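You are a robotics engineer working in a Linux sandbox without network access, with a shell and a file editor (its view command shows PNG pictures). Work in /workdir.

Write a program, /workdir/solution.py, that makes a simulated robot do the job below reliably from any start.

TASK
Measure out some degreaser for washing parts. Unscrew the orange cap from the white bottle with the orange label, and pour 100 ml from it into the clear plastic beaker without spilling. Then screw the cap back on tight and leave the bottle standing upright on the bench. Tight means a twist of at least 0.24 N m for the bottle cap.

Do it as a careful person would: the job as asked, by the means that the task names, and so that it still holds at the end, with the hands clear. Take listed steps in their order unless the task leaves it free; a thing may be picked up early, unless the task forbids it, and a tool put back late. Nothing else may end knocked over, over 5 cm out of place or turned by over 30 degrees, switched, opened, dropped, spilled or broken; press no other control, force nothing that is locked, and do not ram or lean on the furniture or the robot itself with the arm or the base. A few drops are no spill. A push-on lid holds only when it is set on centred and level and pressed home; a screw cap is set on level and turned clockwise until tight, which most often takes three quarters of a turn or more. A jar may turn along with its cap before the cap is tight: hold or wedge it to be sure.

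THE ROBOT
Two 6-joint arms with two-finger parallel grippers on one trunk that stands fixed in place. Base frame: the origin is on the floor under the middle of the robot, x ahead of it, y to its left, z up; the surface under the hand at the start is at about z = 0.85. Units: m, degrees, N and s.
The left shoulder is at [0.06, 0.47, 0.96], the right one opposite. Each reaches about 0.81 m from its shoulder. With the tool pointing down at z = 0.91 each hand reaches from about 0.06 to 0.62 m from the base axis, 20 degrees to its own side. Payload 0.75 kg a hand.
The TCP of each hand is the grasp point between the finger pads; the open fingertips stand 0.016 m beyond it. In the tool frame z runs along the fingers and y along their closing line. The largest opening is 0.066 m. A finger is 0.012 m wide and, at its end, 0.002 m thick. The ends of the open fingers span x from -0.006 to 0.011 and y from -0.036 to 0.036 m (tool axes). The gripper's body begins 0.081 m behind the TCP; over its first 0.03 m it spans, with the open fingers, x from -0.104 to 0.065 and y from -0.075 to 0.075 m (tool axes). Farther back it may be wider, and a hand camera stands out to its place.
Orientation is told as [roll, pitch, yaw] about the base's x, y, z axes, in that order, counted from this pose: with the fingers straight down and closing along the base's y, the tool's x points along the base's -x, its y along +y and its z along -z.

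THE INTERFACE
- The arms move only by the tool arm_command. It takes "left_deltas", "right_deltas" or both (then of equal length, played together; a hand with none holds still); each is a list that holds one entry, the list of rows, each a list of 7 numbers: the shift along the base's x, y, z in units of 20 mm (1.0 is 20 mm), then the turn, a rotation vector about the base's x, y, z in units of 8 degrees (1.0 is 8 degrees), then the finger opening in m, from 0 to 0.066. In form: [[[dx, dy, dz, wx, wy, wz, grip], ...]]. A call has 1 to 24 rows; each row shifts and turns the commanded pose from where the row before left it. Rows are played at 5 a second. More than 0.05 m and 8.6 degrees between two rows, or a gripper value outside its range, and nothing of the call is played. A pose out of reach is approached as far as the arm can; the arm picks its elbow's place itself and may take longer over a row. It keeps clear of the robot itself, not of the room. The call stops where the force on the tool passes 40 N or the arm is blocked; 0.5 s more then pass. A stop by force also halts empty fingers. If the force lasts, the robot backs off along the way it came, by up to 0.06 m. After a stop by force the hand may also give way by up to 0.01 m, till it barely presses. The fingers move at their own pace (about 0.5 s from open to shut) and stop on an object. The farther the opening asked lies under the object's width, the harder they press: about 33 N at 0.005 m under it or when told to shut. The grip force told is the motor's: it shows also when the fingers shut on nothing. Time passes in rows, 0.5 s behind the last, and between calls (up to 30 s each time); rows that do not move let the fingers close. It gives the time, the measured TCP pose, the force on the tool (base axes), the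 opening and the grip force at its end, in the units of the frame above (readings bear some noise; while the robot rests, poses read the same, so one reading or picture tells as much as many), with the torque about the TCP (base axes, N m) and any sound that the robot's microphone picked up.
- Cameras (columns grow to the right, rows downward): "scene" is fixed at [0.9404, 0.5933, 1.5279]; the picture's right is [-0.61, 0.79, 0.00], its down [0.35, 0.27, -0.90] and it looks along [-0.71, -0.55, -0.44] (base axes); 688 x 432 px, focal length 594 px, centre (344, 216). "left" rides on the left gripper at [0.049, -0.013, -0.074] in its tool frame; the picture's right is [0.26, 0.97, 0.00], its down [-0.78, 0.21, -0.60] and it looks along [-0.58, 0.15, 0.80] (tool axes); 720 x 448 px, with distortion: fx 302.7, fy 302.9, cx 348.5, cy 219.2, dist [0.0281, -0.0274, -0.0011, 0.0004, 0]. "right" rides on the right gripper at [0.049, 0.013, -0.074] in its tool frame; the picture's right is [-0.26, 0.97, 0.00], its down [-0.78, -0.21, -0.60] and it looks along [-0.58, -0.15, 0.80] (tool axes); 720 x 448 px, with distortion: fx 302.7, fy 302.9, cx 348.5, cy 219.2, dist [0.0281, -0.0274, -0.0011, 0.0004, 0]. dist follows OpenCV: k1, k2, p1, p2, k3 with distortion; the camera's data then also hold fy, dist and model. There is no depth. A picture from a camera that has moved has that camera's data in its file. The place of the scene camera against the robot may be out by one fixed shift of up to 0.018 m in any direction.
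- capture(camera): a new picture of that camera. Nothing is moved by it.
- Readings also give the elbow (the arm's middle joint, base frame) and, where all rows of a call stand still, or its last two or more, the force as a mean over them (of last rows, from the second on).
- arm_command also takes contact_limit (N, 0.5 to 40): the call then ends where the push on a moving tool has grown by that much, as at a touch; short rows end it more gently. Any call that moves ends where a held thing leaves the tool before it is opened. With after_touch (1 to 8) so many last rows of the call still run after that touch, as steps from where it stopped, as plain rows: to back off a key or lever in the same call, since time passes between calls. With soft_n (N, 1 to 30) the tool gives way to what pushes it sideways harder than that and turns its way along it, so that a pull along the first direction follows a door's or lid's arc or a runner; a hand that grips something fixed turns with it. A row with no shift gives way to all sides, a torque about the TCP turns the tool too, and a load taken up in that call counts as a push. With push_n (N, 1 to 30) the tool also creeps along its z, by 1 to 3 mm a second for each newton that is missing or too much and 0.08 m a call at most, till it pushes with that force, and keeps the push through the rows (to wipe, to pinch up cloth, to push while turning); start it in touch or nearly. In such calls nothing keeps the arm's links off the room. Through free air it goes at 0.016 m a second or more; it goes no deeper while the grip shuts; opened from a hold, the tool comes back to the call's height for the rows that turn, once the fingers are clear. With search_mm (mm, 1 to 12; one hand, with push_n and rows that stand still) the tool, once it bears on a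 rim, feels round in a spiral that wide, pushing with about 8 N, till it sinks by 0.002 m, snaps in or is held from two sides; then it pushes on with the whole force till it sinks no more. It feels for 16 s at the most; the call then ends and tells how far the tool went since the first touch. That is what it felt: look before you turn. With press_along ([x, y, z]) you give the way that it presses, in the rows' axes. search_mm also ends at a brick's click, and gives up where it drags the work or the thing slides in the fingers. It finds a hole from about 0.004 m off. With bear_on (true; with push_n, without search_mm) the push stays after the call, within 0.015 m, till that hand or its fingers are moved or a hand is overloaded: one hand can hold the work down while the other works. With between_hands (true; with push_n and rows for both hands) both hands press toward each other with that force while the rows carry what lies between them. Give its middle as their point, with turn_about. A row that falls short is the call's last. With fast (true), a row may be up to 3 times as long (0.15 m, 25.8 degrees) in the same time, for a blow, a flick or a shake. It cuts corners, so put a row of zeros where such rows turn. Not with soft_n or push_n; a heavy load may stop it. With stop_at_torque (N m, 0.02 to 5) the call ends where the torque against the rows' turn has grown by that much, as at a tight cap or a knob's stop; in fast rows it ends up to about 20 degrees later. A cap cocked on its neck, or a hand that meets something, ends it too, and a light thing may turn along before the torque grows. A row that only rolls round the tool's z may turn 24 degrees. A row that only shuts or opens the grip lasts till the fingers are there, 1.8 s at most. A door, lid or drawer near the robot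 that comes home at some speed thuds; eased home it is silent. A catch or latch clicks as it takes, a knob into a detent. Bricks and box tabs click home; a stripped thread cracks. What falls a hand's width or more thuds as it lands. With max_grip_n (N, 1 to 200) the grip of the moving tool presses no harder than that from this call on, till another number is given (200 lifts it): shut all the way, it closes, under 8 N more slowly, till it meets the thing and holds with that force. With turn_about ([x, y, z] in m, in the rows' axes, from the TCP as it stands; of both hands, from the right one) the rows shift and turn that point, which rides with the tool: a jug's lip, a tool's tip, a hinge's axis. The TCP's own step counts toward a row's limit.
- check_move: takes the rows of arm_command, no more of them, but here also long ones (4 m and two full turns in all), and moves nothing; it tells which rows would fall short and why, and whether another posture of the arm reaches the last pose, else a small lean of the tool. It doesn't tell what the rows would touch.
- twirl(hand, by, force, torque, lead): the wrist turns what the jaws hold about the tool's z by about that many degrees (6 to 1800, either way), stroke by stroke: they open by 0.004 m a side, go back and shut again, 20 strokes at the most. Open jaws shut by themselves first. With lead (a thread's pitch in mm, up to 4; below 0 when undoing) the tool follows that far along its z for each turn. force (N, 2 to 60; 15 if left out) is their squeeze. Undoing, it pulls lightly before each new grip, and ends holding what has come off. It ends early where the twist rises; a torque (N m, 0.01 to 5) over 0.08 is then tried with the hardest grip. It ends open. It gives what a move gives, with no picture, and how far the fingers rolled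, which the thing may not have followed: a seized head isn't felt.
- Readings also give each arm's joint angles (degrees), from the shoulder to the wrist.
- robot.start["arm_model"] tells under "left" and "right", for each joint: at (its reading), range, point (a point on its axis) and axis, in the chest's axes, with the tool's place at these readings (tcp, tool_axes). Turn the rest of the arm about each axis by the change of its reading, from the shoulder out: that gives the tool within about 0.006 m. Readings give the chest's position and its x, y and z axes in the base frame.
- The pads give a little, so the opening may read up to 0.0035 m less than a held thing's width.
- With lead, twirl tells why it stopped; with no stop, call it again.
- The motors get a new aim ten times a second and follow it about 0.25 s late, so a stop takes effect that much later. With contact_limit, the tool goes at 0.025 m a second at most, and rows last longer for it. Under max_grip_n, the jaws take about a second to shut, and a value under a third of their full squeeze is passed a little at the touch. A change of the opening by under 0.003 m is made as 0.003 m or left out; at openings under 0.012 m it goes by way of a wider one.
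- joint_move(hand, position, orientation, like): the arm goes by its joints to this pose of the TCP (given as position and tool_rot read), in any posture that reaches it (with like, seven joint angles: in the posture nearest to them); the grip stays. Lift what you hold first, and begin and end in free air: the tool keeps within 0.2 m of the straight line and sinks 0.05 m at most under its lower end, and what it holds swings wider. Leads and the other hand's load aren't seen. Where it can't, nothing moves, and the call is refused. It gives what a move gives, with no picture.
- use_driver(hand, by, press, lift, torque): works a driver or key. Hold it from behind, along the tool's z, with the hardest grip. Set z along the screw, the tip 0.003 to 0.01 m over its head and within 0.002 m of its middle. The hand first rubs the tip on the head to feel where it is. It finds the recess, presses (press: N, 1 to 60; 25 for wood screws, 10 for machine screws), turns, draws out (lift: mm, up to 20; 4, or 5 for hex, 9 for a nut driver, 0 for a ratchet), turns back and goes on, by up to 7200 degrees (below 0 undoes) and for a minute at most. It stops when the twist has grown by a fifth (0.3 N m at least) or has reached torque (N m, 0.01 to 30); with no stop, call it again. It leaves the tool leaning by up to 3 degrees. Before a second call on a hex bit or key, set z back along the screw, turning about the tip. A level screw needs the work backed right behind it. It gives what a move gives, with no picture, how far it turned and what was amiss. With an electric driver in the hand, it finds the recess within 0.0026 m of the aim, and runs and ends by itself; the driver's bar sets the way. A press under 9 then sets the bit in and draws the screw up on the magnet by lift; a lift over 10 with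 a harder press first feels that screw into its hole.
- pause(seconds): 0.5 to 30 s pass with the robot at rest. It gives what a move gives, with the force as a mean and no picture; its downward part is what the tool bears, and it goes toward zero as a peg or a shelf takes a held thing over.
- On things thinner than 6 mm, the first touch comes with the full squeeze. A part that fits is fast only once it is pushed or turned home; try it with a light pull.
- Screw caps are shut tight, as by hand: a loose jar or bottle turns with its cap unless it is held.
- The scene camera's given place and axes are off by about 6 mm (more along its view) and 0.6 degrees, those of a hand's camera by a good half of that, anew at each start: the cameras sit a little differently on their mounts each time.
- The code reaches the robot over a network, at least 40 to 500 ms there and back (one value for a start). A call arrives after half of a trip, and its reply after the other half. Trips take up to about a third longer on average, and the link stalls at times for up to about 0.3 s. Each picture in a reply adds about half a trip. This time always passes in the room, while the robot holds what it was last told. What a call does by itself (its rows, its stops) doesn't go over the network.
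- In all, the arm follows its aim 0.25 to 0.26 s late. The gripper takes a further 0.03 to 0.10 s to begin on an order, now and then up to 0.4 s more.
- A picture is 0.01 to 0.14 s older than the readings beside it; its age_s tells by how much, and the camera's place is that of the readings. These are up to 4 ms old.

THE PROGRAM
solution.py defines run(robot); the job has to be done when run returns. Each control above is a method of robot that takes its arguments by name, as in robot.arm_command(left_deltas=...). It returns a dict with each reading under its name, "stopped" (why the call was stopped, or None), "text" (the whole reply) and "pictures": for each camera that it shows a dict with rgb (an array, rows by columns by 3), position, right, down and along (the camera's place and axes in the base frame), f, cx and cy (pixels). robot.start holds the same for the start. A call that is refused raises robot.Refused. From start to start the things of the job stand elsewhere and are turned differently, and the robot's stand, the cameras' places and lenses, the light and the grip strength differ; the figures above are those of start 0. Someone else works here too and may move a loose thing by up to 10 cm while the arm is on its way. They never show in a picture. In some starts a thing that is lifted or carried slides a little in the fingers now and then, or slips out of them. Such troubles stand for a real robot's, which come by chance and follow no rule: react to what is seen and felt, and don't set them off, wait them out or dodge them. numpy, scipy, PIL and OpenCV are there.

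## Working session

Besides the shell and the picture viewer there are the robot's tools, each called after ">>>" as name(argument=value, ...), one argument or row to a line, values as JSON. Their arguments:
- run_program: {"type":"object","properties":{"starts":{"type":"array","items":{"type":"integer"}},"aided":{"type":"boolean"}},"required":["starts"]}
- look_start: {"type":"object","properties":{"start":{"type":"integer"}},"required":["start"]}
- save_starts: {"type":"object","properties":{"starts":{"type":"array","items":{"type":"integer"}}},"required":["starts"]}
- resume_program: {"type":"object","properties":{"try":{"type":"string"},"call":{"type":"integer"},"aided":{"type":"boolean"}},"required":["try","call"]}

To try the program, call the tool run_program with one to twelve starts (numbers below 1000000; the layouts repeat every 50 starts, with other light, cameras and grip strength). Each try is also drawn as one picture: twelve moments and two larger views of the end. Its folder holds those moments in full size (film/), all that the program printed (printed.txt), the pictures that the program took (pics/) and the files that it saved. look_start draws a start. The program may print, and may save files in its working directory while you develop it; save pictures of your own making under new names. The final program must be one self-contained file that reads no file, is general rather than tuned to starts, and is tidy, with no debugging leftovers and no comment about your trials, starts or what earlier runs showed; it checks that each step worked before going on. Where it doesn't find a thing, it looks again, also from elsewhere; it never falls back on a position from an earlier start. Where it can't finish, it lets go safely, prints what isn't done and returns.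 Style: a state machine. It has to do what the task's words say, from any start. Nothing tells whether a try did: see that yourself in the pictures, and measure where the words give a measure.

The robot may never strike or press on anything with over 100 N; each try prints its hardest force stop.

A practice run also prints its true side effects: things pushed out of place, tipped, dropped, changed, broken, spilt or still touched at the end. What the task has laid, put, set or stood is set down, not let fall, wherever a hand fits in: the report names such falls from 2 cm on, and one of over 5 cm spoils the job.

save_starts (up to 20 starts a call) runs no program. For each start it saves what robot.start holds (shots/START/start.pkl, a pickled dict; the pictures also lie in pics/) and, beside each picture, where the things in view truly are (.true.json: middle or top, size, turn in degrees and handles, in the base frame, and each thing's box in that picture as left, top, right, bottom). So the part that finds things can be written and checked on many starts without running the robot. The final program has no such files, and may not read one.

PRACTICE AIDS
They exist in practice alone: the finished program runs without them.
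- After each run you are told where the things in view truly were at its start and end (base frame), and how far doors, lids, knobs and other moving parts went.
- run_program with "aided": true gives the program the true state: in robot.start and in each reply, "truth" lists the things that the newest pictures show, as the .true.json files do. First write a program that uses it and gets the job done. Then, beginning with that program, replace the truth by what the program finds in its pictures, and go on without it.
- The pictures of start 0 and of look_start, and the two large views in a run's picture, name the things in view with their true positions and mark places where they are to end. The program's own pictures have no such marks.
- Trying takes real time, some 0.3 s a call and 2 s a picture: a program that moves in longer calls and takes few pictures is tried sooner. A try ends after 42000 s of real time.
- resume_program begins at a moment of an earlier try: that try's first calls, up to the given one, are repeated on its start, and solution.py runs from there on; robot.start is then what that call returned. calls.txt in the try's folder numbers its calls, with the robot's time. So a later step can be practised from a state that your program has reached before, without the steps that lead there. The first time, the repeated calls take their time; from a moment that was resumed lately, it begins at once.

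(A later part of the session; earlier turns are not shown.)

```bash
cd /workdir; for s in 13 26; do echo "=== $s"; grep -v "^\[.*sight_cap\|gauge" runs/057_start$s/log.txt | awk '/DRAGGED/{f=1} f' | cut -c1-330 | head -60; done
```

```text
=== 13
=== 26
DRAGGED 0.01 0.025 true tilt=0 z=0.944 centre along=1 h=99 w=0.0627
== 97 t=116.8 bring
[98 t=116.8] find_leaning [1.   0.86 0.88]
[98 t=116.8] lean [-1.1  4.5  0. ] |4.6| right p=[0.4057 0.1869 0.9493] aim-p=[  3.   1. -15.] w=0.0627 q=[65.1, 55.4, 0.0, 62.7, 20.0, -32.6, -22.0] tle=[0.414, 0.182, 0.944]/0/-3 cap=[0.414, 0.182, 1.034]/0/-3 ker=[0.577, -0.163, 0.895]/0/133
[99 t=116.8] look_round [ 0.5637 -0.1528  0.9401] to_room=[ 0.0149 -0.0029 -0.    ] bench=0.8511 edge=0.341 gap=0.073 tle=[0.414, 0.183, 0.944]/0/-3 cap=[0.414, 0.183, 1.034]/0/-3 ker=[0.577, -0.163, 0.895]/0/133
== 99 t=116.8 centre
== 103 t=127.1 unscrew
[116 t=142.7] take_cap left p=[0.4131 0.1844 1.042 ] aim-p=[-1.  0. 10.] w=0.0319 q=[38.9, 19.1, 0.0, 67.5, 0.1, 93.3, -164.7] gf=33.2 tle=[0.414, 0.183, 0.944]/0/-3 cap=[0.414, 0.184, 1.034]/0/-3 ker=[0.577, -0.163, 0.895]/0/133
[122 t=151.6] sight_mouth cap [-0.0152 -0.7835  0.813 ] [0.0071 0.0025] mouth in cap [  4.7097  -0.5587 151.2552] [0.029  0.0145] tle=[0.414, 0.183, 0.944]/0/-3 cap=[0.411, 0.187, 1.071]/2/-32 ker=[0.577, -0.163, 0.895]/0/133
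[123 t=153.3] pull_cap True left p=[0.4099 0.188  1.1183] aim-p=[ 2. -3. -0.] w=0.0319 q=[38.9, 20.4, 0.0, 50.6, -0.1, 107.4, 165.5]
[133 t=169.3] note_standing held=115.9 b=[0.4034 0.1606 0.8556] right p=[0.3923 0.16   0.9715] aim-p=[ -4.  -1. -16.] w=0.0627 q=[65.3, 47.5, 0.0, 74.6, 19.0, -37.1, -20.3] tle=[0.401, 0.156, 0.945]/3/-4 cap=[0.425, 0.43, 1.146]/9/-68 ker=[0.577, -0.163, 0.895]/0/133
DRAGGED 0.038 -0.035 true tilt=3 z=0.945 centre along=2 h=122 w=0.0627
== 134 t=169.3 bring
== 134 t=169.3 regrip
PRINT the bottle has shifted in the fingers
[136 t=170.4] find_leaning [0.98 0.91 0.81]
[136 t=170.4] lean [-0.6 -3.1  0. ] |3.2| right p=[0.3917 0.1586 0.9713] aim-p=[-3.  0. -5.] w=0.0627 q=[65.4, 47.0, 0.0, 75.2, 19.4, -36.5, -20.6] tle=[0.4, 0.155, 0.945]/3/-4 cap=[0.425, 0.43, 1.146]/9/-68 ker=[0.577, -0.163, 0.895]/0/133
[136 t=170.4] note_standing held=115.7 b=[0.402  0.1581 0.8556] right p=[0.3917 0.1586 0.9713] aim-p=[-3.  0. -5.] w=0.0627 q=[65.4, 47.0, 0.0, 75.2, 19.4, -36.5, -20.6] tle=[0.4, 0.155, 0.945]/3/-4 cap=[0.425, 0.43, 1.146]/9/-68 ker=[0.577, -0.163, 0.895]/0/133
FREE true tilt=0 z=1.051 centre along=9 h=225 w=0.066
== 145 t=185.6 straddle
[149 t=188.9] hover err=47.1 cap=[0.4386 0.1602 1.0353] ax=[-0.1777 -0.1137] tle=[0.357, 0.105, 1.008]/3/-3 cap=[0.424, 0.43, 1.148]/10/-68 ker=[0.577, -0.163, 0.895]/0/133
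FREE true tilt=3 z=1.008 centre along=11 h=181 w=0.066
== 150 t=188.9 straddle
[153 t=193.8] hover err=46.6 cap=[0.483  0.1541 1.048 ] ax=[-0.321  -0.2639] tle=[0.408, 0.102, 1.003]/13/-3 cap=[0.424, 0.43, 1.148]/10/-68 ker=[0.577, -0.163, 0.895]/0/133
FREE true tilt=13 z=1.004 centre along=13 h=175 w=0.066
== 154 t=193.8 straddle
[157 t=199.6] SETBACK the right hand does not see the bottle left p=[0.4219 0.4308 1.1592] aim-p=[-2. -1.  1.] w=0.0319 q=[7.1, -2.5, 0.0, 74.3, -1.7, 98.8, 97.1] right p=[0.4369 0.0898 1.0394] aim-p=[ 1.  0. 18.] w=0.066 q=[56.3, 43.7, 0.0, 82.6, 1.0, -60.1, -7.3] tle=[0.457, 0.096, 1.022]/26/-5 cap=[0.424, 0.43, 1.148]/10/-68 
PRINT straddle: the right hand does not see the bottle
== 157 t=199.6 take_stock
FREE true tilt=26 z=1.022 centre along=17 h=189 w=0.066
== 158 t=199.6 straddle
[160 t=203.9] SETBACK the right hand does not see the bottle left p=[0.4216 0.431  1.1594] aim-p=[-2. -1.  1.] w=0.0319 q=[7.1, -2.5, 0.0, 74.3, -1.7, 98.8, 97.1] right p=[0.4373 0.09   1.0399] aim-p=[ 1.  0. 18.] w=0.066 q=[56.3, 43.8, 0.0, 82.4, 1.0, -60.2, -7.3] tle=[0.457, 0.096, 1.022]/26/-5 cap=[0.424, 0.431, 1.149]/10/-68
PRINT straddle: the right hand does not see the bottle
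== 160 t=203.9 take_stock
FREE true tilt=26 z=1.022 centre along=16 h=190 w=0.066
== 161 t=203.9 straddle
[163 t=207.1] SETBACK the right hand does not see the bottle left p=[0.4215 0.431  1.1595] aim-p=[-2. -1.  0.] w=0.0319 q=[7.1, -2.6, 0.0, 74.3, -1.7, 98.8, 97.1] right p=[0.4377 0.0899 1.04  ] aim-p=[ 0.  0. 18.] w=0.066 q=[56.3, 43.8, 0.0, 82.3, 0.9, -60.2, -7.3] tle=[0.457, 0.096, 1.022]/26/-5 cap=[0.424, 0.431, 1.149]/10/-68
PRINT straddle: the right hand does not see the bottle
== 163 t=207.1 take_stock
FREE true tilt=25 z=1.022 centre along=17 h=190 w=0.066
== 164 t=207.1 straddle
[166 t=210.7] SETBACK the right hand does not see the bottle left p=[0.4214 0.431  1.1597] aim-p=[-1. -1.  0.] w=0.0319 q=[7.1, -2.6, 0.0, 74.3, -1.7, 98.8, 97.1] right p=[0.4379 0.09   1.0398] aim-p=[ 0.  0. 18.] w=0.066 q=[56.2, 43.9, 0.0, 82.2, 0.9, -60.2, -7.3] tle=[0.458, 0.096, 1.022]/25/-5 cap=[0.424, 0.431, 1.149]/10/-68
PRINT straddle: the right hand does not see the bottle
== 166 t=210.7 take_stock
FREE true tilt=25 z=1.022 centre along=16 h=190 w=0.066
== 167 t=210.7 straddle
[169 t=213.9] SETBACK the right hand does not see the bottle left p=[0.4214 0.431  1.1598] aim-p=[-1. -1.  0.] w=0.0319 q=[7.1, -2.6, 0.0, 74.3, -1.7, 98.8, 97.1] right p=[0.4381 0.09   1.0395] aim-p=[-0.  0. 18.] w=0.066 q=[56.2, 44.0, 0.0, 82.1, 0.9, -60.3, -7.3] tle=[0.458, 0.096, 1.022]/25/-5 cap=[0.424, 0.431, 1.149]/10/-68
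PRINT straddle: the right hand does not see the bottle
== 169 t=213.9 take_stock
FREE true tilt=25 z=1.022 centre along=16 h=190 w=0.066
== 170 t=213.9 straddle
[172 t=218.3] SETBACK the right hand does not see the bottle left p=[0.4214 0.431  1.16  ] aim-p=[-1. -1. -0.] w=0.0319 q=[7.1, -2.7, 0.0, 74.3, -1.7, 98.8, 97.0] right p=[0.4379 0.0902 1.0392] aim-p=[ 0. -0. 19.] w=0.066 q=[56.2, 44.0, 0.0, 82.1, 0.9, -60.3, -7.3] tle=[0.458, 0.096, 1.022]/25/-5 cap=[0.423, 0.431, 1.149]/10/-68
PRINT straddle: the right hand does not see the bottle
== 172 t=218.3 take_stock
FREE true tilt=25 z=1.021 centre along=16 h=189 w=0.066
== 173 t=218.3 straddle
[175 t=221.6] SETBACK the right hand does not see the bottle left p=[0.4213 0.431  1.1602] aim-p=[-1. -1. -0.] w=0.0319 q=[7.1, -2.7, 0.0, 74.3, -1.7, 98.8, 97.0] right p=[0.4381 0.0902 1.0388] aim-p=[-0. -0. 19.] w=0.066 q=[56.2, 44.1, 0.0, 82.1, 0.9, -60.3, -7.3] tle=[0.458, 0.096, 1.021]/25/-5 cap=[0.423, 0.431, 1.149]/10/-68
PRINT straddle: the right hand does not see the bottle
== 175 t=221.6 take_stock
FREE true tilt=25 z=1.021 centre along=16 h=189 w=0.066
```

```bash
cd /workdir && for s in 16 55 9 2 8 4; do echo "=== $s"; grep  "DRAGGED\|FREE\|lean \|cap_play\|tighten t\|PRINT" runs/057_start$s/log.txt | sed 's/right p=.*w=/w=/; s/q=\[[^]]*\]//; s/ker=.*//' | cut -c1-260; done
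```

```text
=== 16
FREE true tilt=0 z=0.944 centre along=80 h=186 w=0.0659
[50 t=79.2] lean [-1.  -1.5  0. ] |1.8| w=0.063  tle=[0.379, 0.133, 0.945]/2/124 cap=[0.379, 0.131, 1.034]/2/124 
DRAGGED 0.03 0.03 true tilt=8 z=0.946 centre along=2 h=122 w=0.0636
PRINT the bottle has shifted in the fingers
[64 t=107.2] lean [6.  3.9 0. ] |7.2| w=0.0636  tle=[0.395, 0.159, 0.947]/8/126 cap=[0.403, 0.169, 1.035]/8/126 
[66 t=114.6] lean [-7.  11.2  0. ] |13.2| w=0.0636  tle=[0.39, 0.152, 0.945]/3/126 cap=[0.392, 0.155, 1.034]/3/126 
FREE true tilt=0 z=0.944 centre along=93 h=217 w=0.0659
[91 t=155.6] lean [8.6 2.2 0. ] |8.9| w=0.0636  tle=[0.386, 0.148, 0.944]/0/125 cap=[0.386, 0.148, 1.034]/0/125 
PRINT the bottle has shifted in the fingers
[93 t=161.1] lean [8. 2. 0.] |8.3| w=0.0636  tle=[0.386, 0.148, 0.944]/0/125 cap=[0.385, 0.148, 1.034]/0/125 
[95 t=166.5] lean [-0.9 -0.4  0. ] |1.0| w=0.0636  tle=[0.381, 0.145, 0.944]/1/124 cap=[0.381, 0.144, 1.034]/1/124 
FREE true tilt=0 z=0.944 centre along=101 h=222 w=0.0659
[123 t=213.0] lean [-0.6  0.4  0. ] |0.7| w=0.0631  tle=[0.376, 0.148, 0.944]/0/127 cap=[0.376, 0.148, 1.033]/0/127 
DRAGGED 0.02 -0.04 true tilt=3 z=0.945 centre along=-0 h=115 w=0.0622
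PRINT the bottle has shifted in the fingers
[165 t=288.6] lean [-0.8 -1.9  0. ] |2.0| w=0.0622  tle=[0.355, 0.116, 0.945]/3/125 cap=[0.428, 0.429, 1.149]/11/66 
FREE true tilt=0 z=0.944 centre along=101 h=219 w=0.0659
FREE true tilt=0 z=0.944 centre along=82 h=185 w=0.0659
[233 t=413.5] tighten turned=304 idle=0.08 [0.23 0.36 0.39 0.44 0.43 0.44 0.44 0.49] w=0.0321 tle=[0.352, 0.121, 0.945]/2/123 cap=[0.353, 0.124, 1.034]/2/146 
[236 t=416.8] cap_play 1.0 in tool [ 2.003  -0.736   2.4065] tle=[0.352, 0.121, 0.945]/2/123 cap=[0.353, 0.124, 1.034]/2/147 
PRINT Done: about 0 ml poured, cap tight, bottle standing
=== 55
FREE true tilt=0 z=0.944 centre along=77 h=165 w=0.0661
PRINT the bottle has shifted in the fingers
[53 t=69.5] lean [-0.7  0.7  0. ] |1.0| w=0.0623  tle=[0.338, 0.155, 0.944]/0/32 cap=[0.338, 0.155, 1.033]/0/32 
FREE true tilt=0 z=0.944 centre along=86 h=218 w=0.0661
[81 t=107.8] lean [-0.7  2.1  0. ] |2.3| w=0.0625  tle=[0.337, 0.155, 0.944]/0/32 cap=[0.337, 0.155, 1.034]/0/32 
DRAGGED 0.0 -0.03 true tilt=1 z=0.944 centre along=-9 h=85 w=0.0623
[88 t=121.6] lean [-0.4  1.3  0. ] |1.4| w=0.0623  tle=[0.318, 0.141, 0.944]/1/32 cap=[0.318, 0.14, 1.034]/1/32 
[103 t=143.9] lean [-0.1  2.3  0. ] |2.3| w=0.0623  tle=[0.339, 0.156, 0.944]/1/32 cap=[0.34, 0.157, 1.034]/1/32 
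DRAGGED 0.03 0.03 true tilt=12 z=0.947 centre along=-16 h=117 w=0.0623
PRINT the bottle has shifted in the fingers
[143 t=207.0] lean [11.2  5.2  0. ] |12.3| w=0.0623  tle=[0.357, 0.172, 0.947]/12/31 cap=[0.425, 0.427, 1.144]/10/-38 
[145 t=213.8] lean [2.4 1.1 0. ] |2.7| w=0.0623  tle=[0.341, 0.164, 0.945]/2/31 cap=[0.424, 0.428, 1.145]/10/-38 
FREE true tilt=0 z=0.944 centre along=83 h=209 w=0.0661
FREE true tilt=0 z=0.944 centre along=59 h=169 w=0.0661
[182 t=266.4] lean [0.9 1.8 0. ] |2.0| w=0.0626  tle=[0.338, 0.163, 0.944]/0/32 cap=[0.423, 0.428, 1.147]/10/-38 
[213 t=321.7] tighten turned=314 idle=0.03 [0.25 0.38 0.39 0.41] w=0.0319 tle=[0.337, 0.163, 0.944]/1/32 cap=[0.336, 0.165, 1.034]/1/35 
[216 t=324.8] cap_play 1.5 in tool [ 0.6667 -1.7712  3.8457] tle=[0.337, 0.163, 0.944]/1/32 cap=[0.336, 0.165, 1.034]/1/35 
PRINT Done: about 0 ml poured, cap tight, bottle standing
=== 9
FREE true tilt=0 z=0.944 centre along=87 h=179 w=0.0659
[50 t=66.1] lean [-1.9  6.7  0. ] |6.9| w=0.0624  tle=[0.4, 0.159, 0.945]/1/-121 cap=[0.399, 0.157, 1.034]/1/-121 
DRAGGED 0.02 0.04 true tilt=1 z=0.944 centre along=2 h=112 w=0.0627
PRINT the bottle has shifted in the fingers
[62 t=87.4] lean [1.1 0.  0. ] |1.1| w=0.0627  tle=[0.423, 0.194, 0.944]/1/-121 cap=[0.424, 0.195, 1.034]/1/-121 
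FREE true tilt=0 z=0.944 centre along=93 h=214 w=0.0659
[98 t=136.9] lean [-0.1  0.3  0. ] |0.3| w=0.0627  tle=[0.422, 0.193, 0.944]/0/-121 cap=[0.422, 0.193, 1.034]/0/-121 
DRAGGED 0.035 -0.045 true tilt=23 z=0.946 centre along=7 h=128 w=0.0621
PRINT the bottle has shifted in the fingers
[133 t=196.8] lean [-11.9 -20.9   0. ] |24.1| w=0.0621  tle=[0.4, 0.164, 0.946]/23/-119 cap=[0.425, 0.43, 1.148]/9/170 
[135 t=203.3] lean [ 0.4 -3.   0. ] |3.0| w=0.0621  tle=[0.42, 0.198, 0.944]/1/-120 cap=[0.424, 0.43, 1.149]/9/170 
FREE true tilt=0 z=0.944 centre along=92 h=220 w=0.0659
[179 t=273.2] lean [ 1.1 -1.3  0. ] |1.7| w=0.063  tle=[0.42, 0.198, 0.944]/0/-120 cap=[0.423, 0.431, 1.152]/10/170 
[230 t=349.2] tighten turned=260 idle=0.05 [0.24 0.36 0.37 0.38 0.45] w=0.0317 tle=[0.419, 0.199, 0.944]/0/-120 cap=[0.42, 0.199, 1.034]/0/-54 
[233 t=352.0] cap_play 1.5 in tool [-0.4893 -0.5334  0.1928] tle=[0.419, 0.199, 0.944]/0/-120 cap=[0.42, 0.199, 1.034]/0/-53 
PRINT Done: about 0 ml poured, cap tight, bottle standing
=== 2
FREE true tilt=0 z=0.944 centre along=87 h=182 w=0.066
PRINT the bottle has shifted in the fingers
[50 t=72.0] lean [ 0.5 -0.4  0. ] |0.6| w=0.062  tle=[0.381, 0.141, 0.944]/1/0 cap=[0.38, 0.14, 1.034]/1/0 
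FREE true tilt=0 z=0.944 centre along=94 h=218 w=0.066
[77 t=118.0] lean [0.8 0.3 0. ] |0.9| w=0.0627  tle=[0.381, 0.141, 0.944]/0/0 cap=[0.381, 0.141, 1.033]/0/0 
DRAGGED 0.03 -0.045 true tilt=3 z=0.945 centre along=1 h=123 w=0.0624
PRINT the bottle has shifted in the fingers
[89 t=145.5] lean [-0.6 -1.3  0. ] |1.5| w=0.0624  tle=[0.359, 0.107, 0.945]/2/-2 cap=[0.357, 0.104, 1.034]/2/-2 
FREE true tilt=0 z=0.944 centre along=102 h=215 w=0.066
[116 t=193.2] lean [0.9 0.3 0. ] |0.9| w=0.0627  tle=[0.36, 0.111, 0.944]/0/-3 cap=[0.36, 0.111, 1.033]/0/-3 
DRAGGED 0.0 0.03 true tilt=0 z=0.944 centre along=0 h=84 w=0.0627
[157 t=265.8] lean [1.  0.4 0. ] |1.1| w=0.0627  tle=[0.376, 0.14, 0.944]/0/-4 cap=[0.424, 0.428, 1.149]/11/-63 
[188 t=327.0] tighten turned=259 idle=0.04 [0.19 0.36 0.4  0.4 ] w=0.0317 tle=[0.376, 0.141, 0.944]/1/-4 cap=[0.376, 0.142, 1.034]/1/67 
[191 t=329.9] cap_play 2.5 in tool [-0.8659 -0.9658  2.6084] tle=[0.376, 0.141, 0.944]/1/-4 cap=[0.376, 0.142, 1.034]/1/67 
PRINT the cap has jammed on its thread
[257 t=435.3] tighten turned=259 idle=0.03 [0.19 0.36 0.4  0.4  0.2  0.38 0.4 ] w=0.032 tle=[0.376, 0.14, 0.945]/2/-3 cap=[0.373, 0.138, 1.034]/3/139 
[260 t=439.1] cap_play 2.5 in tool [-0.4902 -0.3388  1.9191] tle=[0.376, 0.14, 0.945]/2/-3 cap=[0.373, 0.138, 1.034]/2/139 
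PRINT the cap has jammed on its thread
[312 t=520.3] tighten turned=260 idle=0.03 [0.19 0.36 0.4  0.4  0.2  0.38 0.4  0.16 0.32 0.35 0.37 0.4  0.43] w=0.0317 tle=[0.374, 0.14, 0.945]/4/-3 cap=[0.369, 0.137, 1.035]/4/-144 
[315 t=523.2] cap_play 2.5 in tool [-0.2677 -0.3767  1.349 ] tle=[0.374, 0.141, 0.945]/4/-3 cap=[0.369, 0.137, 1.035]/4/-144 
PRINT Not done: the cap is not screwed back on tight
=== 8
FREE true tilt=0 z=0.944 centre along=89 h=182 w=0.066
[55 t=65.2] lean [ 0.5 -1.2  0. ] |1.3| w=0.063  tle=[0.359, 0.124, 0.945]/2/-108 cap=[0.359, 0.122, 1.034]/2/-108 
DRAGGED 0.035 -0.02 true tilt=9 z=0.947 centre along=3 h=125 w=0.0633
PRINT the bottle has shifted in the fingers
[67 t=86.3] lean [-4.4 -7.7  0. ] |8.8| w=0.0633  tle=[0.352, 0.116, 0.947]/10/-108 cap=[0.344, 0.104, 1.035]/10/-108 
[69 t=94.1] lean [-0.9 -2.   0. ] |2.1| w=0.0633  tle=[0.358, 0.126, 0.945]/3/-108 cap=[0.355, 0.123, 1.034]/3/-108 
FREE true tilt=0 z=0.944 centre along=98 h=217 w=0.066
[99 t=135.1] lean [0.8 0.4 0. ] |0.9| w=0.063  tle=[0.36, 0.129, 0.944]/0/-108 cap=[0.36, 0.129, 1.034]/0/-108 
DRAGGED 0.03 0.045 true tilt=20 z=0.947 centre along=-7 h=115 w=0.0633
PRINT the bottle has shifted in the fingers
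[133 t=194.9] lean [12.  16.9  0. ] |20.7| w=0.063  tle=[0.383, 0.164, 0.946]/21/-110 cap=[0.423, 0.426, 1.143]/8/-168 
[135 t=204.1] lean [11.2 15.8  0. ] |19.3| w=0.0633  tle=[0.363, 0.133, 0.947]/19/-110 cap=[0.423, 0.426, 1.143]/9/-168 
FREE true tilt=0 z=0.944 centre along=55 h=217 w=0.066
FREE true tilt=0 z=0.944 centre along=36 h=175 w=0.066
[177 t=264.0] lean [1.3 0.3 0. ] |1.3| w=0.063  tle=[0.345, 0.102, 0.944]/0/-111 cap=[0.421, 0.427, 1.146]/9/-168 
[211 t=316.8] tighten turned=260 idle=0.03 [0.16 0.3  0.35 0.39 0.39 0.42] w=0.0318 tle=[0.344, 0.103, 0.944]/1/-111 cap=[0.342, 0.103, 1.034]/1/-46 
[214 t=319.4] cap_play 3.0 in tool [-0.9367  0.4301  2.2251] tle=[0.344, 0.103, 0.944]/1/-111 cap=[0.343, 0.103, 1.034]/1/-46 
PRINT the cap has jammed on its thread
[299 t=430.6] tighten turned=260 idle=0.04 [0.16 0.3  0.35 0.39 0.39 0.42 0.17 0.32 0.3  0.35 0.4  0.4 ] w=0.0318 tle=[0.342, 0.104, 0.944]/1/-111 cap=[0.341, 0.105, 1.034]/1/29 
[302 t=433.6] cap_play 1.0 in tool [ 0.3571 -0.0148  0.494 ] tle=[0.342, 0.104, 0.944]/0/-111 cap=[0.342, 0.105, 1.034]/0/29 
PRINT Done: about 0 ml poured, cap tight, bottle standing
=== 4
FREE true tilt=0 z=0.944 centre along=83 h=180 w=0.066
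DRAGGED 0.03 0.01 true tilt=3 z=0.945 centre along=-0 h=121 w=0.0625
PRINT the bottle has shifted in the fingers
[40 t=49.8] lean [3.2 1.  0. ] |3.3| w=0.0625  tle=[0.355, 0.103, 0.945]/3/85 cap=[0.359, 0.106, 1.035]/3/85 
FREE true tilt=0 z=0.944 centre along=89 h=209 w=0.066
FREE true tilt=0 z=0.944 centre along=69 h=181 w=0.066
[73 t=88.2] lean [ 1.4 -1.6  0. ] |2.1| w=0.063  tle=[0.352, 0.099, 0.944]/0/85 cap=[0.352, 0.099, 1.034]/0/85 
DRAGGED 0.0 -0.035 true tilt=0 z=0.944 centre along=-1 h=92 w=0.062
[110 t=143.8] lean [ 1.4 -1.8  0. ] |2.3| w=0.062  tle=[0.331, 0.075, 0.944]/0/84 cap=[0.426, 0.428, 1.147]/10/32 
[140 t=193.2] tighten turned=259 idle=0.03 [0.28 0.34 0.43 0.43] w=0.0323 tle=[0.325, 0.076, 0.945]/2/84 cap=[0.326, 0.079, 1.034]/2/153 
[143 t=195.7] cap_play 2.5 in tool [ 0.9109 -2.7953  2.7254] tle=[0.324, 0.076, 0.945]/2/84 cap=[0.325, 0.08, 1.034]/2/153 
PRINT the cap has jammed on its thread
[196 t=265.1] tighten turned=260 idle=0.03 [0.28 0.34 0.43 0.43 0.22 0.29 0.34 0.36 0.41 0.44] w=0.0325 tle=[0.322, 0.077, 0.945]/2/84 cap=[0.32, 0.079, 1.034]/2/-137 
[199 t=268.0] cap_play 2.5 in tool [ 0.2789 -0.2124  2.6127] tle=[0.322, 0.077, 0.945]/2/84 cap=[0.32, 0.079, 1.034]/2/-136 
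PRINT the cap has jammed on its thread
[251 t=335.0] tighten turned=261 idle=0.03 [0.28 0.34 0.43 0.43 0.22 0.29 0.34 0.36 0.41 0.44 0.21 0.3  0.33 0.39 0.37 0.4  0.43] w=0.0325 tle=[0.319, 0.077, 0.945]/3/84 cap=[0.314, 0.077, 1.035]/3/-65 
[254 t=338.4] cap_play 2.5 in tool [ 0.3243 -0.8704  1.6046] tle=[0.319, 0.077, 0.945]/3/84 cap=[0.314, 0.077, 1.035]/3/-65 
PRINT Not done: the cap is not screwed back on tight
```

```bash
cd /workdir && grep "find_hold\|find_leaning\|lean \[" runs/057_start16/log.txt | cut -c1-200; echo; grep -n "def regrip" -B32 -A32 dev/src_ctx10a/g_job.py; echo; grep -h "tighten turned" runs/0[45]*/log.txt | sed 's/.*turned=\([0-9]*\).*/\1/' | sort -n | uniq -c | tr '\n' ';'
```

```text
[50 t=79.2] find_leaning [0.91 1.   0.  ]
[50 t=79.2] lean [-1.  -1.5  0. ] |1.8| right p=[0.3819 0.1292 0.948 ] aim-p=[ 1.  2. -0.] w=0.063 q=[65.0, 44.6, 0.0, 85.3, 16.1, -43.5, -9.6] tle=[0.379, 0.133, 0.945]/2/124 cap=[0.379, 0.131, 1.034
[62 t=103.4] find_leaning None
[64 t=107.2] find_hold ('h=108.9 at=[0.6 1.  3.1] lean=10.4 side=0.5', array([0.92, 0.96, 1.  ])) was h=115.5 at=[0. 0. 0.] lean=0.0 side=-0.0 w 0.0636 0.0631
[64 t=107.2] lean [6.  3.9 0. ] |7.2| right p=[0.3985 0.1551 0.9723] aim-p=[ 2.  0. -5.] w=0.0636 q=[64.5, 47.2, 0.0, 75.1, 17.7, -37.2, -11.8] tle=[0.395, 0.159, 0.947]/8/126 cap=[0.403, 0.169, 1.035
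[66 t=114.6] find_leaning [0.96 0.79 0.  ]
[66 t=114.6] lean [-7.  11.2  0. ] |13.2| right p=[0.3922 0.1466 0.9712] aim-p=[-4.  1. -4.] w=0.0636 q=[64.9, 45.5, 0.0, 78.7, 17.9, -39.1, -12.0] tle=[0.39, 0.152, 0.945]/3/126 cap=[0.392, 0.155, 1.
[91 t=155.6] find_leaning [0.9  0.68 0.  ]
[91 t=155.6] lean [8.6 2.2 0. ] |8.9| right p=[0.3875 0.1429 0.9469] aim-p=[-0.  2.  9.] w=0.0636 q=[65.0, 46.4, 0.0, 80.6, 17.3, -39.6, -11.8] tle=[0.386, 0.148, 0.944]/0/125 cap=[0.386, 0.148, 1.034
[93 t=161.1] find_leaning [0.89 0.68 0.  ]
[93 t=161.1] lean [8. 2. 0.] |8.3| right p=[0.3873 0.1426 0.9468] aim-p=[ 0.  2. -5.] w=0.0636 q=[65.0, 47.0, 0.0, 80.6, 16.9, -41.3, -11.3] tle=[0.386, 0.148, 0.944]/0/125 cap=[0.385, 0.148, 1.034]/0
[95 t=166.5] find_leaning [0.89 1.   0.  ]
[95 t=166.5] lean [-0.9 -0.4  0. ] |1.0| right p=[0.3834 0.1394 0.9469] aim-p=[-8.  2. -5.] w=0.0636 q=[65.5, 46.7, 0.0, 81.9, 17.7, -43.2, -11.9] tle=[0.381, 0.145, 0.944]/1/124 cap=[0.381, 0.144, 1.
[123 t=213.0] find_leaning [0.89 1.   0.  ]
[123 t=213.0] lean [-0.6  0.4  0. ] |0.7| right p=[0.3792 0.1449 0.9469] aim-p=[-0.  0.  8.] w=0.0631 q=[65.9, 46.2, 0.0, 81.3, 18.2, -40.1, -12.3] tle=[0.376, 0.148, 0.944]/0/127 cap=[0.376, 0.148, 1
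[165 t=288.6] find_leaning [1. 1. 0.]
[165 t=288.6] lean [-0.8 -1.9  0. ] |2.0| right p=[0.3589 0.1134 0.9647] aim-p=[-3. -1. -5.] w=0.0622 q=[66.7, 39.6, 0.0, 92.5, 17.4, -47.1, -10.6] tle=[0.355, 0.116, 0.945]/3/125 cap=[0.428, 0.429, 1

191-    def straddle(self):
192-        """The bottle is as wide as the open fingers, so they go round its neck and slide down over the shoulder."""
193-        if not self.opened and not self.choose_way():
194-            return self.approach
195-        miss = self.hover(self.azimuth, 0.175, 0.08, 0.004)
196-        if miss > 0.012:
197-            return self.straddle if miss < 0.03 or self.opened else self.approach
198-        self.hover(self.azimuth, 0.170, 0.0, 0.003)
199-        for _ in range(3):
200-            if self.hover(self.azimuth, 0.150, 0.0, 0.0015) < 0.002:
201-                break
202-        return self.grasp
203-
204-    def grasp(self):
205-        right = self.right
206-        start, neck = right.pose, self.bottle.at(0.150)
207-        for drop in (0.023, 0.150 - GRIP_HEIGHT):
208-            right.go(Pose(neck - drop * UP, start.R), 0.005, 0.003, 3)
209-        return self.shut_right()
210-
211-    def over_foot(self):
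212-        """Moves the right hand along its fingers till it is over the bottle's foot, or the foot slides along with it."""
213-        right, last = self.right, math.inf
214-        for look in range(4):
215-            held = find_hold(right.look(), not self.opened)
216-            blinded = held is None and look == 0  # as by a foot that is drawn up close to the camera
217-            miss = -0.02 if blinded else held.p[2] + HAND_DIP if held else 0.0
218-            if not 0.01 < abs(miss) < last - 0.003:
219-                break
220-            right.nudge(miss * heading(bearing(right.pose.axis)), pace=0.004)
221-            last = math.inf if blinded else abs(miss)
222-
223:    def regrip(self):
224-        """The bottle has slid in the fingers and may lean. Now that it stands they right it, open and follow it down."""
225-        print("the bottle has slid in the fingers")
226-        right = self.right
227-        self.over_foot()
228-        goal = right.pose.shifted((self.bottle.p[2] + GRIP_HEIGHT + 0.003 - right.pose.p[2]) * UP)
229-        right.ease(0.008)
230-        right.grip(OPEN)
231-        right.go(goal, 0.005, 0.003, 3)
232-        return self.shut_right()
233-
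234-    def shut_right(self):
235-        """Takes hold. A bottle that stands too deep between the fingers reads narrower than it did."""
236-        right, girth, self.held, self.girth = self.right, self.girth or 0.0, None, None
237-        right.ease(0.008)
238-        right.grip(0.0)
239-        if not right.holds(BODY_WIDTHS) or right.width < girth - 0.003 or right.pose.p[2] > self.bottle.p[2] + GOOD_GRIP:
240-            raise Setback("the right hand has no good hold of the bottle")
241-        self.girth = right.width
242-        self.note_standing()
243-        return self.bring
244-
245-    def note_standing(self):
246-        """Takes the bottle to stand on the bench between the right fingers."""
247-        pose, floor = self.right.pose, self.bottle.p[2]
248-        self.aloft, self.held = False, grip_at(pose.p[2] - floor)
249-        self.bottle = Pose([*(pose @ self.held).p[:2], floor], self.bottle.R)
250-
251-    def check_hold(self):
252-        """Whether the right fingers are still on the bottle's body. Up on its shoulder, their opening tells how high."""
253-        if not self.right.holds(BOTTLE_WIDTHS):
254-            raise Setback("the bottle is not in the right hand")
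255-        if not self.right.holds(BODY_WIDTHS):

      2 257;      4 258;      9 259;     17 260;      9 261;      7 262;      4 263;      1 274;      2 275;      1 276;      4 277;      1 280;      1 283;      1 291;      1 294;      1 295;      1 298;      1 301;      1 302;      1 304;      1 305;      1 314;      1 316;      1 319;      1 324;      1 331;      1 333;      3 335;      8 336;      3 337;      3 338;      1 339;      2 340;      2 341;      1 343;      1 344;      1 351;      1 361;      1 373;      1 412;      1 438;      1 454;      2 459;      1 460;      1 473;      1 478;      1 479;      1 501;      1 540;      1 562;      1 589;
```

```bash
cd /workdir && grep "tighten\|take_cap\|hook\|PRINT\|!!" runs/056_start13/log.txt | cut -c1-330 | tail -22; echo; cut -c1-260 runs/057_start13/log.txt | awk '/regrip/{f=1} f' | head -14
```

```text
[271 t=400.7] hook gap=9.2 left p=[0.3617 0.1159 1.0524] aim-p=[ 1. -2. -4.] w=0.0318 q=[55.9, 21.2, 0.0, 63.5, -14.9, 95.2, 172.4]
  [279] !! arm_command ['left hand out of reach, approached as far as the arm can: row 3 (row 3: joint 6 at its end (1 is at the shoulder); short by 0.006 m and 3.0 degrees)']
PRINT seat: the left arm was stopped on its way
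[299 t=446.1] hook gap=9.7 left p=[0.3586 0.1128 1.0506] aim-p=[  3.  -3. -15.] w=0.0318 q=[57.4, 22.2, 0.0, 62.8, -17.5, 96.3, 171.5]
  [308] !! arm_command ['left hand out of reach, approached as far as the arm can: row 3 (row 3: joint 6 at its end (1 is at the shoulder); short by 0.005 m and 2.0 degrees)']
PRINT seat: the left arm was stopped on its way
[335 t=498.0] hook gap=9.2 left p=[0.3525 0.1062 1.0479] aim-p=[  5.   1. -21.] w=0.0318 q=[59.4, 23.9, 0.0, 61.2, -19.7, 98.3, 175.0]
  [344] !! arm_command ['left hand out of reach, approached as far as the arm can: row 2 (row 2: joint 6 at its end (1 is at the shoulder); short by 0.005 m and 3.0 degrees)']
PRINT seat: the left arm was stopped on its way
[365 t=543.5] hook gap=9.2 left p=[0.3564 0.109  1.0475] aim-p=[ -1.  -4. -18.] w=0.0318 q=[58.4, 23.2, 0.0, 62.1, -18.7, 97.0, 175.3]
  [372] !! arm_command ['left hand out of reach, approached as far as the arm can: row 1 (row 1: joint 6 at its end (1 is at the shoulder); short by 0.003 m and 2.0 degrees)']
PRINT seat: the left arm was stopped on its way
[396 t=592.2] hook gap=7.0 left p=[0.3525 0.1077 1.0439] aim-p=[ 0. -2. -2.] w=0.0318 q=[60.0, 23.8, 0.0, 62.6, -21.4, 97.7, 172.5]
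== 398 t=593.3 tighten
  [402] !! arm_command ['stopped in row 11 (left hand): the torque grew by the amount asked; the commanded pose is now the measured one']
[405 t=609.1] tighten turned=283 idle=0.04 [0.08 0.47 0.39] w=0.0318 tle=[0.387, 0.149, 0.946]/25/-70 cap=[0.362, 0.119, 1.029]/25/-19 ker=[0.447, -0.133, 0.895]/0/76
  [410] !! arm_command ['right hand out of reach, approached as far as the arm can: row 4 (row 4: the arm would meet the other arm; short by 0.003 m and 0.0 degrees)', 'stops so far: 1, the hardest at 40 N', 'stopped in row 4 (right hand): the force on the tool passed its limit at 40 N (the readings are from after the stop) (han
  [422] !! arm_command ['right hand out of reach, approached as far as the arm can: row 2 (row 2: the arm would meet the other arm; short by 0.004 m and 0.0 degrees)', 'stops so far: 1, the hardest at 40 N']
PRINT let_go: the right hand does not rise
  [427] !! arm_command ['stops so far: 2, the hardest at 40 N', 'stopped in row 2 (right hand): the force on the tool passed its limit at 40 N (the readings are from after the stop) (hand on the other arm); the commanded pose is now the measured one']
PRINT let_go: the right arm was stopped on its way
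PRINT Done: about 98 ml poured, cap tight, bottle standing

== 61 t=75.0 regrip
PRINT the bottle has shifted in the fingers
[63 t=76.3] find_leaning [1.   0.72 0.93]
[63 t=76.3] lean [-1.6 -4.4  0. ] |4.7| right p=[0.3822 0.1797 0.963 ] aim-p=[-4.  1. -4.] w=0.063 q=[66.8, 49.9, 0.0, 69.8, 22.3, -32.6, -21.9] tle=[0.402, 0.166, 0.945]/4/-67 cap=[0.396, 0.162, 1.035]/4/-67 ker=[0.447, -0.133, 0.895]/0/76
[63 t=76.3] note_standing held=105.8 b=[0.3872 0.1785 0.8572] right p=[0.3822 0.1797 0.963 ] aim-p=[-4.  1. -4.] w=0.063 q=[66.8, 49.9, 0.0, 69.8, 22.3, -32.6, -21.9] tle=[0.402, 0.166, 0.945]/4/-67 cap=[0.396, 0.162, 1.035]/4/-67 ker=[0.447, -0.133, 0.895]/0/
FREE true tilt=1 z=1.064 centre along=3 h=229 w=0.0661
== 72 t=94.8 straddle
[73 t=94.8] look_round [ 0.4229 -0.1098  0.9494] to_room=[ 0.0309 -0.0225  0.    ] bench=0.8604 edge=0.330 gap=0.057 tle=[0.343, 0.096, 1.064]/1/-70 cap=[0.343, 0.095, 1.153]/1/-70 ker=[0.447, -0.133, 0.895]/0/76
[80 t=101.9] SETBACK the right hand does not see the bottle left p=[0.3113 0.2773 1.228 ] aim-p=[-1. -2. -3.] w=0.066 q=[24.0, -19.6, 0.0, 83.7, 21.7, 89.5, -30.4] right p=[0.3299 0.1163 1.029 ] aim-p=[ 1. -0. 29.] w=0.0661 q=[69.6, 29.7, 0.0, 93.9, 23.8, -37.
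PRINT straddle: the right hand does not see the bottle
== 80 t=101.9 take_stock
== 81 t=104.1 survey
[84 t=106.3] survey [0.3212 0.1198 0.85  ] [ 0.423  -0.1099  0.9494] tle=[0.353, 0.107, 1.015]/6/-71 cap=[0.346, 0.101, 1.104]/6/-71 ker=[0.447, -0.133, 0.895]/0/76
== 84 t=106.3 approach
```

```bash
cd /workdir && cp -r src dev/src_ctx11a && grep -n "def tighten" -A28 dev/src_ctx10a/g_job.py; cat dev/ed.py; grep -n "inspect\|cap_play\|find_leaning\|lean" dev/mock.py dev/hook.py | cut -c1-220; cat dev/t40.py
```

```text
674:    def tighten(self):
675-        """Screws the cap down till the twist rises, then on in small steps till it is firm or the wrist is at its end."""
676-        left, start, free = self.left, self.left.wrist, True
677-        if not self.turned:
678-            left.roll(40, 0.0004)
679-            self.idle = float(np.clip(left.twist, 0.03, 0.08))
680-            free = left.roll(160, 0.0015, 14, stop_at_torque=0.2)
681-        if free:
682-            left.roll(left.wrist + WRIST_END - 12, 0.0008, 2.5, stop_at_torque=0.12)
683-        twists, twist = [0.0], 0.0
684-        while left.wrist > -WRIST_END - 5 and twist < FIRM and len(twists) < 20:
685-            left.roll(1.5)
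686-            twists.append(left.twist - self.idle)
687-            twist = np.mean(twists[-2:])
688-        self.turned += start - left.wrist
689-        if not left.holds(CAP_WIDTHS):
690-            raise Setback("the left hand slipped off the cap")
691-        if twist > (TIGHT if len(twists) == 20 else FIRM):
692-            if self.turned < 150 and self.visits["seat"] < 3:
693-                print("the cap has jammed on its thread")
694-                return self.unscrew
695-            self.tight = True
696-            return self.let_go
697-        if max(twists) < 0.1 and self.pull_cap():
698-            print("the cap has not taken its thread")
699-            return self.offer
700-        return self.retake
701-
702-    # ------------------------------------------------------------ letting go
def sub(f,pairs):
    s=open(f).read()
    for a,b in pairs:
        assert s.count(a)==1,(f,a,s.count(a))
        s=s.replace(a,b)
    open(f,'w').write(s)
def between(f,a,b,new):
    s=open(f).read(); i=s.index(a); j=s.index(b,i); open(f,'w').write(s[:i]+new+s[j:])
dev/mock.py:74:def refind(v,g,model,pivot,slide=0,lean=0):
dev/mock.py:79:def find_leaning(v,g,h,c): return None if blind() else W.b
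dev/mock.py:80:def cap_play(v,b): return .0005
dev/hook.py:63:for _n in 'survey approach fetch straddle grasp regrip bring centre unscrew carry take_aim follow_beaker pour resume top_up put_back offer seat retake tighten inspect let_go take_stock give_up'.split(): wr
dev/hook.py:101:    t=-h.p@h.axis; return f'h={t*1000:.1f} at={np.round(h.at(t)*1000,1)} lean={np.degrees(h.axis[2]):.1f} side={np.degrees(h.axis[1]):.1f}'
dev/hook.py:105:wrap('lean',lambda j,r:f'{np.round(r,1)} |{norm(r):.1f}| {st(j.right)} {tr()}')
dev/hook.py:106:_fl=find_leaning
dev/hook.py:107:def find_leaning(v,g,h,c):
dev/hook.py:108:    r=_fl(v,g,h,c); log(JOB,'find_leaning',r and np.round([support(v,r,[k]) for k in leaning_bottle(v,r,c)],2)); return r
dev/hook.py:109:_cp=cap_play
dev/hook.py:110:def cap_play(v,b):
dev/hook.py:111:    r=_cp(v,b); log(JOB,'cap_play',r*1000,'in tool',v.tool.inverse.place(b.at(CAP_TOP))*1000,tr()); return r
exec(open('dev/vis.py').read())
import pickle,time,sys
from multiprocessing import Pool
if 'find_leaning' not in globals():
  def find_leaning(view, grip, height, capped):
    contours_of = partial(closed_bottle if capped else open_bottle, view)
    def merit(pose):
        return sum(support(view, pose, [contour]) for contour in contours_of(pose)[:2])
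    rough = []
    for start in leaned(Pose(grip - height * UP), height, 27, 9):
        rough += best_of(view, contours_of(start)[:2], [near for pose in slid(view, start, height, 0.02) for near in leaned(pose, height, 3, 3)])
    fits = [fit(view, pose, lambda p: contours_of(p)[:2], height, (5, 3, 2, 2), 0.008, 0.008, 8) for pose in sorted(rough, key=merit)[-8:]]
    pose = max(fits, key=merit)
    return pose
def one(d):
    v=vw(d['pic']); t=time.time(); p=find_leaning(v,d['grip'],d['h'],not d['opened']); t=time.time()-t
    if p is None: return f"{d['pic']} NONE true={d['tilt']:.0f} {d['opened']}",99,None
    C=leaning_bottle(v,p,not d['opened']); s=[support(v,p,[c]) for c in C]
    err=abs(angle(p.axis,UP)-d['tilt']) if d['axis'] is None else angle(p.axis,d['axis'])
    return f"{d['pic'][5:]} {'open' if d['opened'] else 'cap '} t={t:.1f} true={d['tilt']:.0f} got={angle(p.axis,UP):.1f} err={err:.1f} sup={np.round(s,2)} off={np.round((p.at(d['h'])-d['grip'])*1000)}",err,draw(v,p,C,size=260)
if __name__=='__main__':
    D=pickle.load(open('dev/leanset.pkl','rb'))[::int(sys.argv[1])]; D=[d for d in D if d['opened'] or d['tilt']>6] if len(sys.argv)>2 else D
    with Pool(2) as P: R=P.map(one,D)
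    R.sort(key=lambda r:-r[1])
    for r in R[:24]: print(r[0])
    print(np.round(np.percentile([r[1] for r in R],[50,75,90,95]),1))
    sheet([r[2] for r in R if r[2] is not None][:15],5)
```

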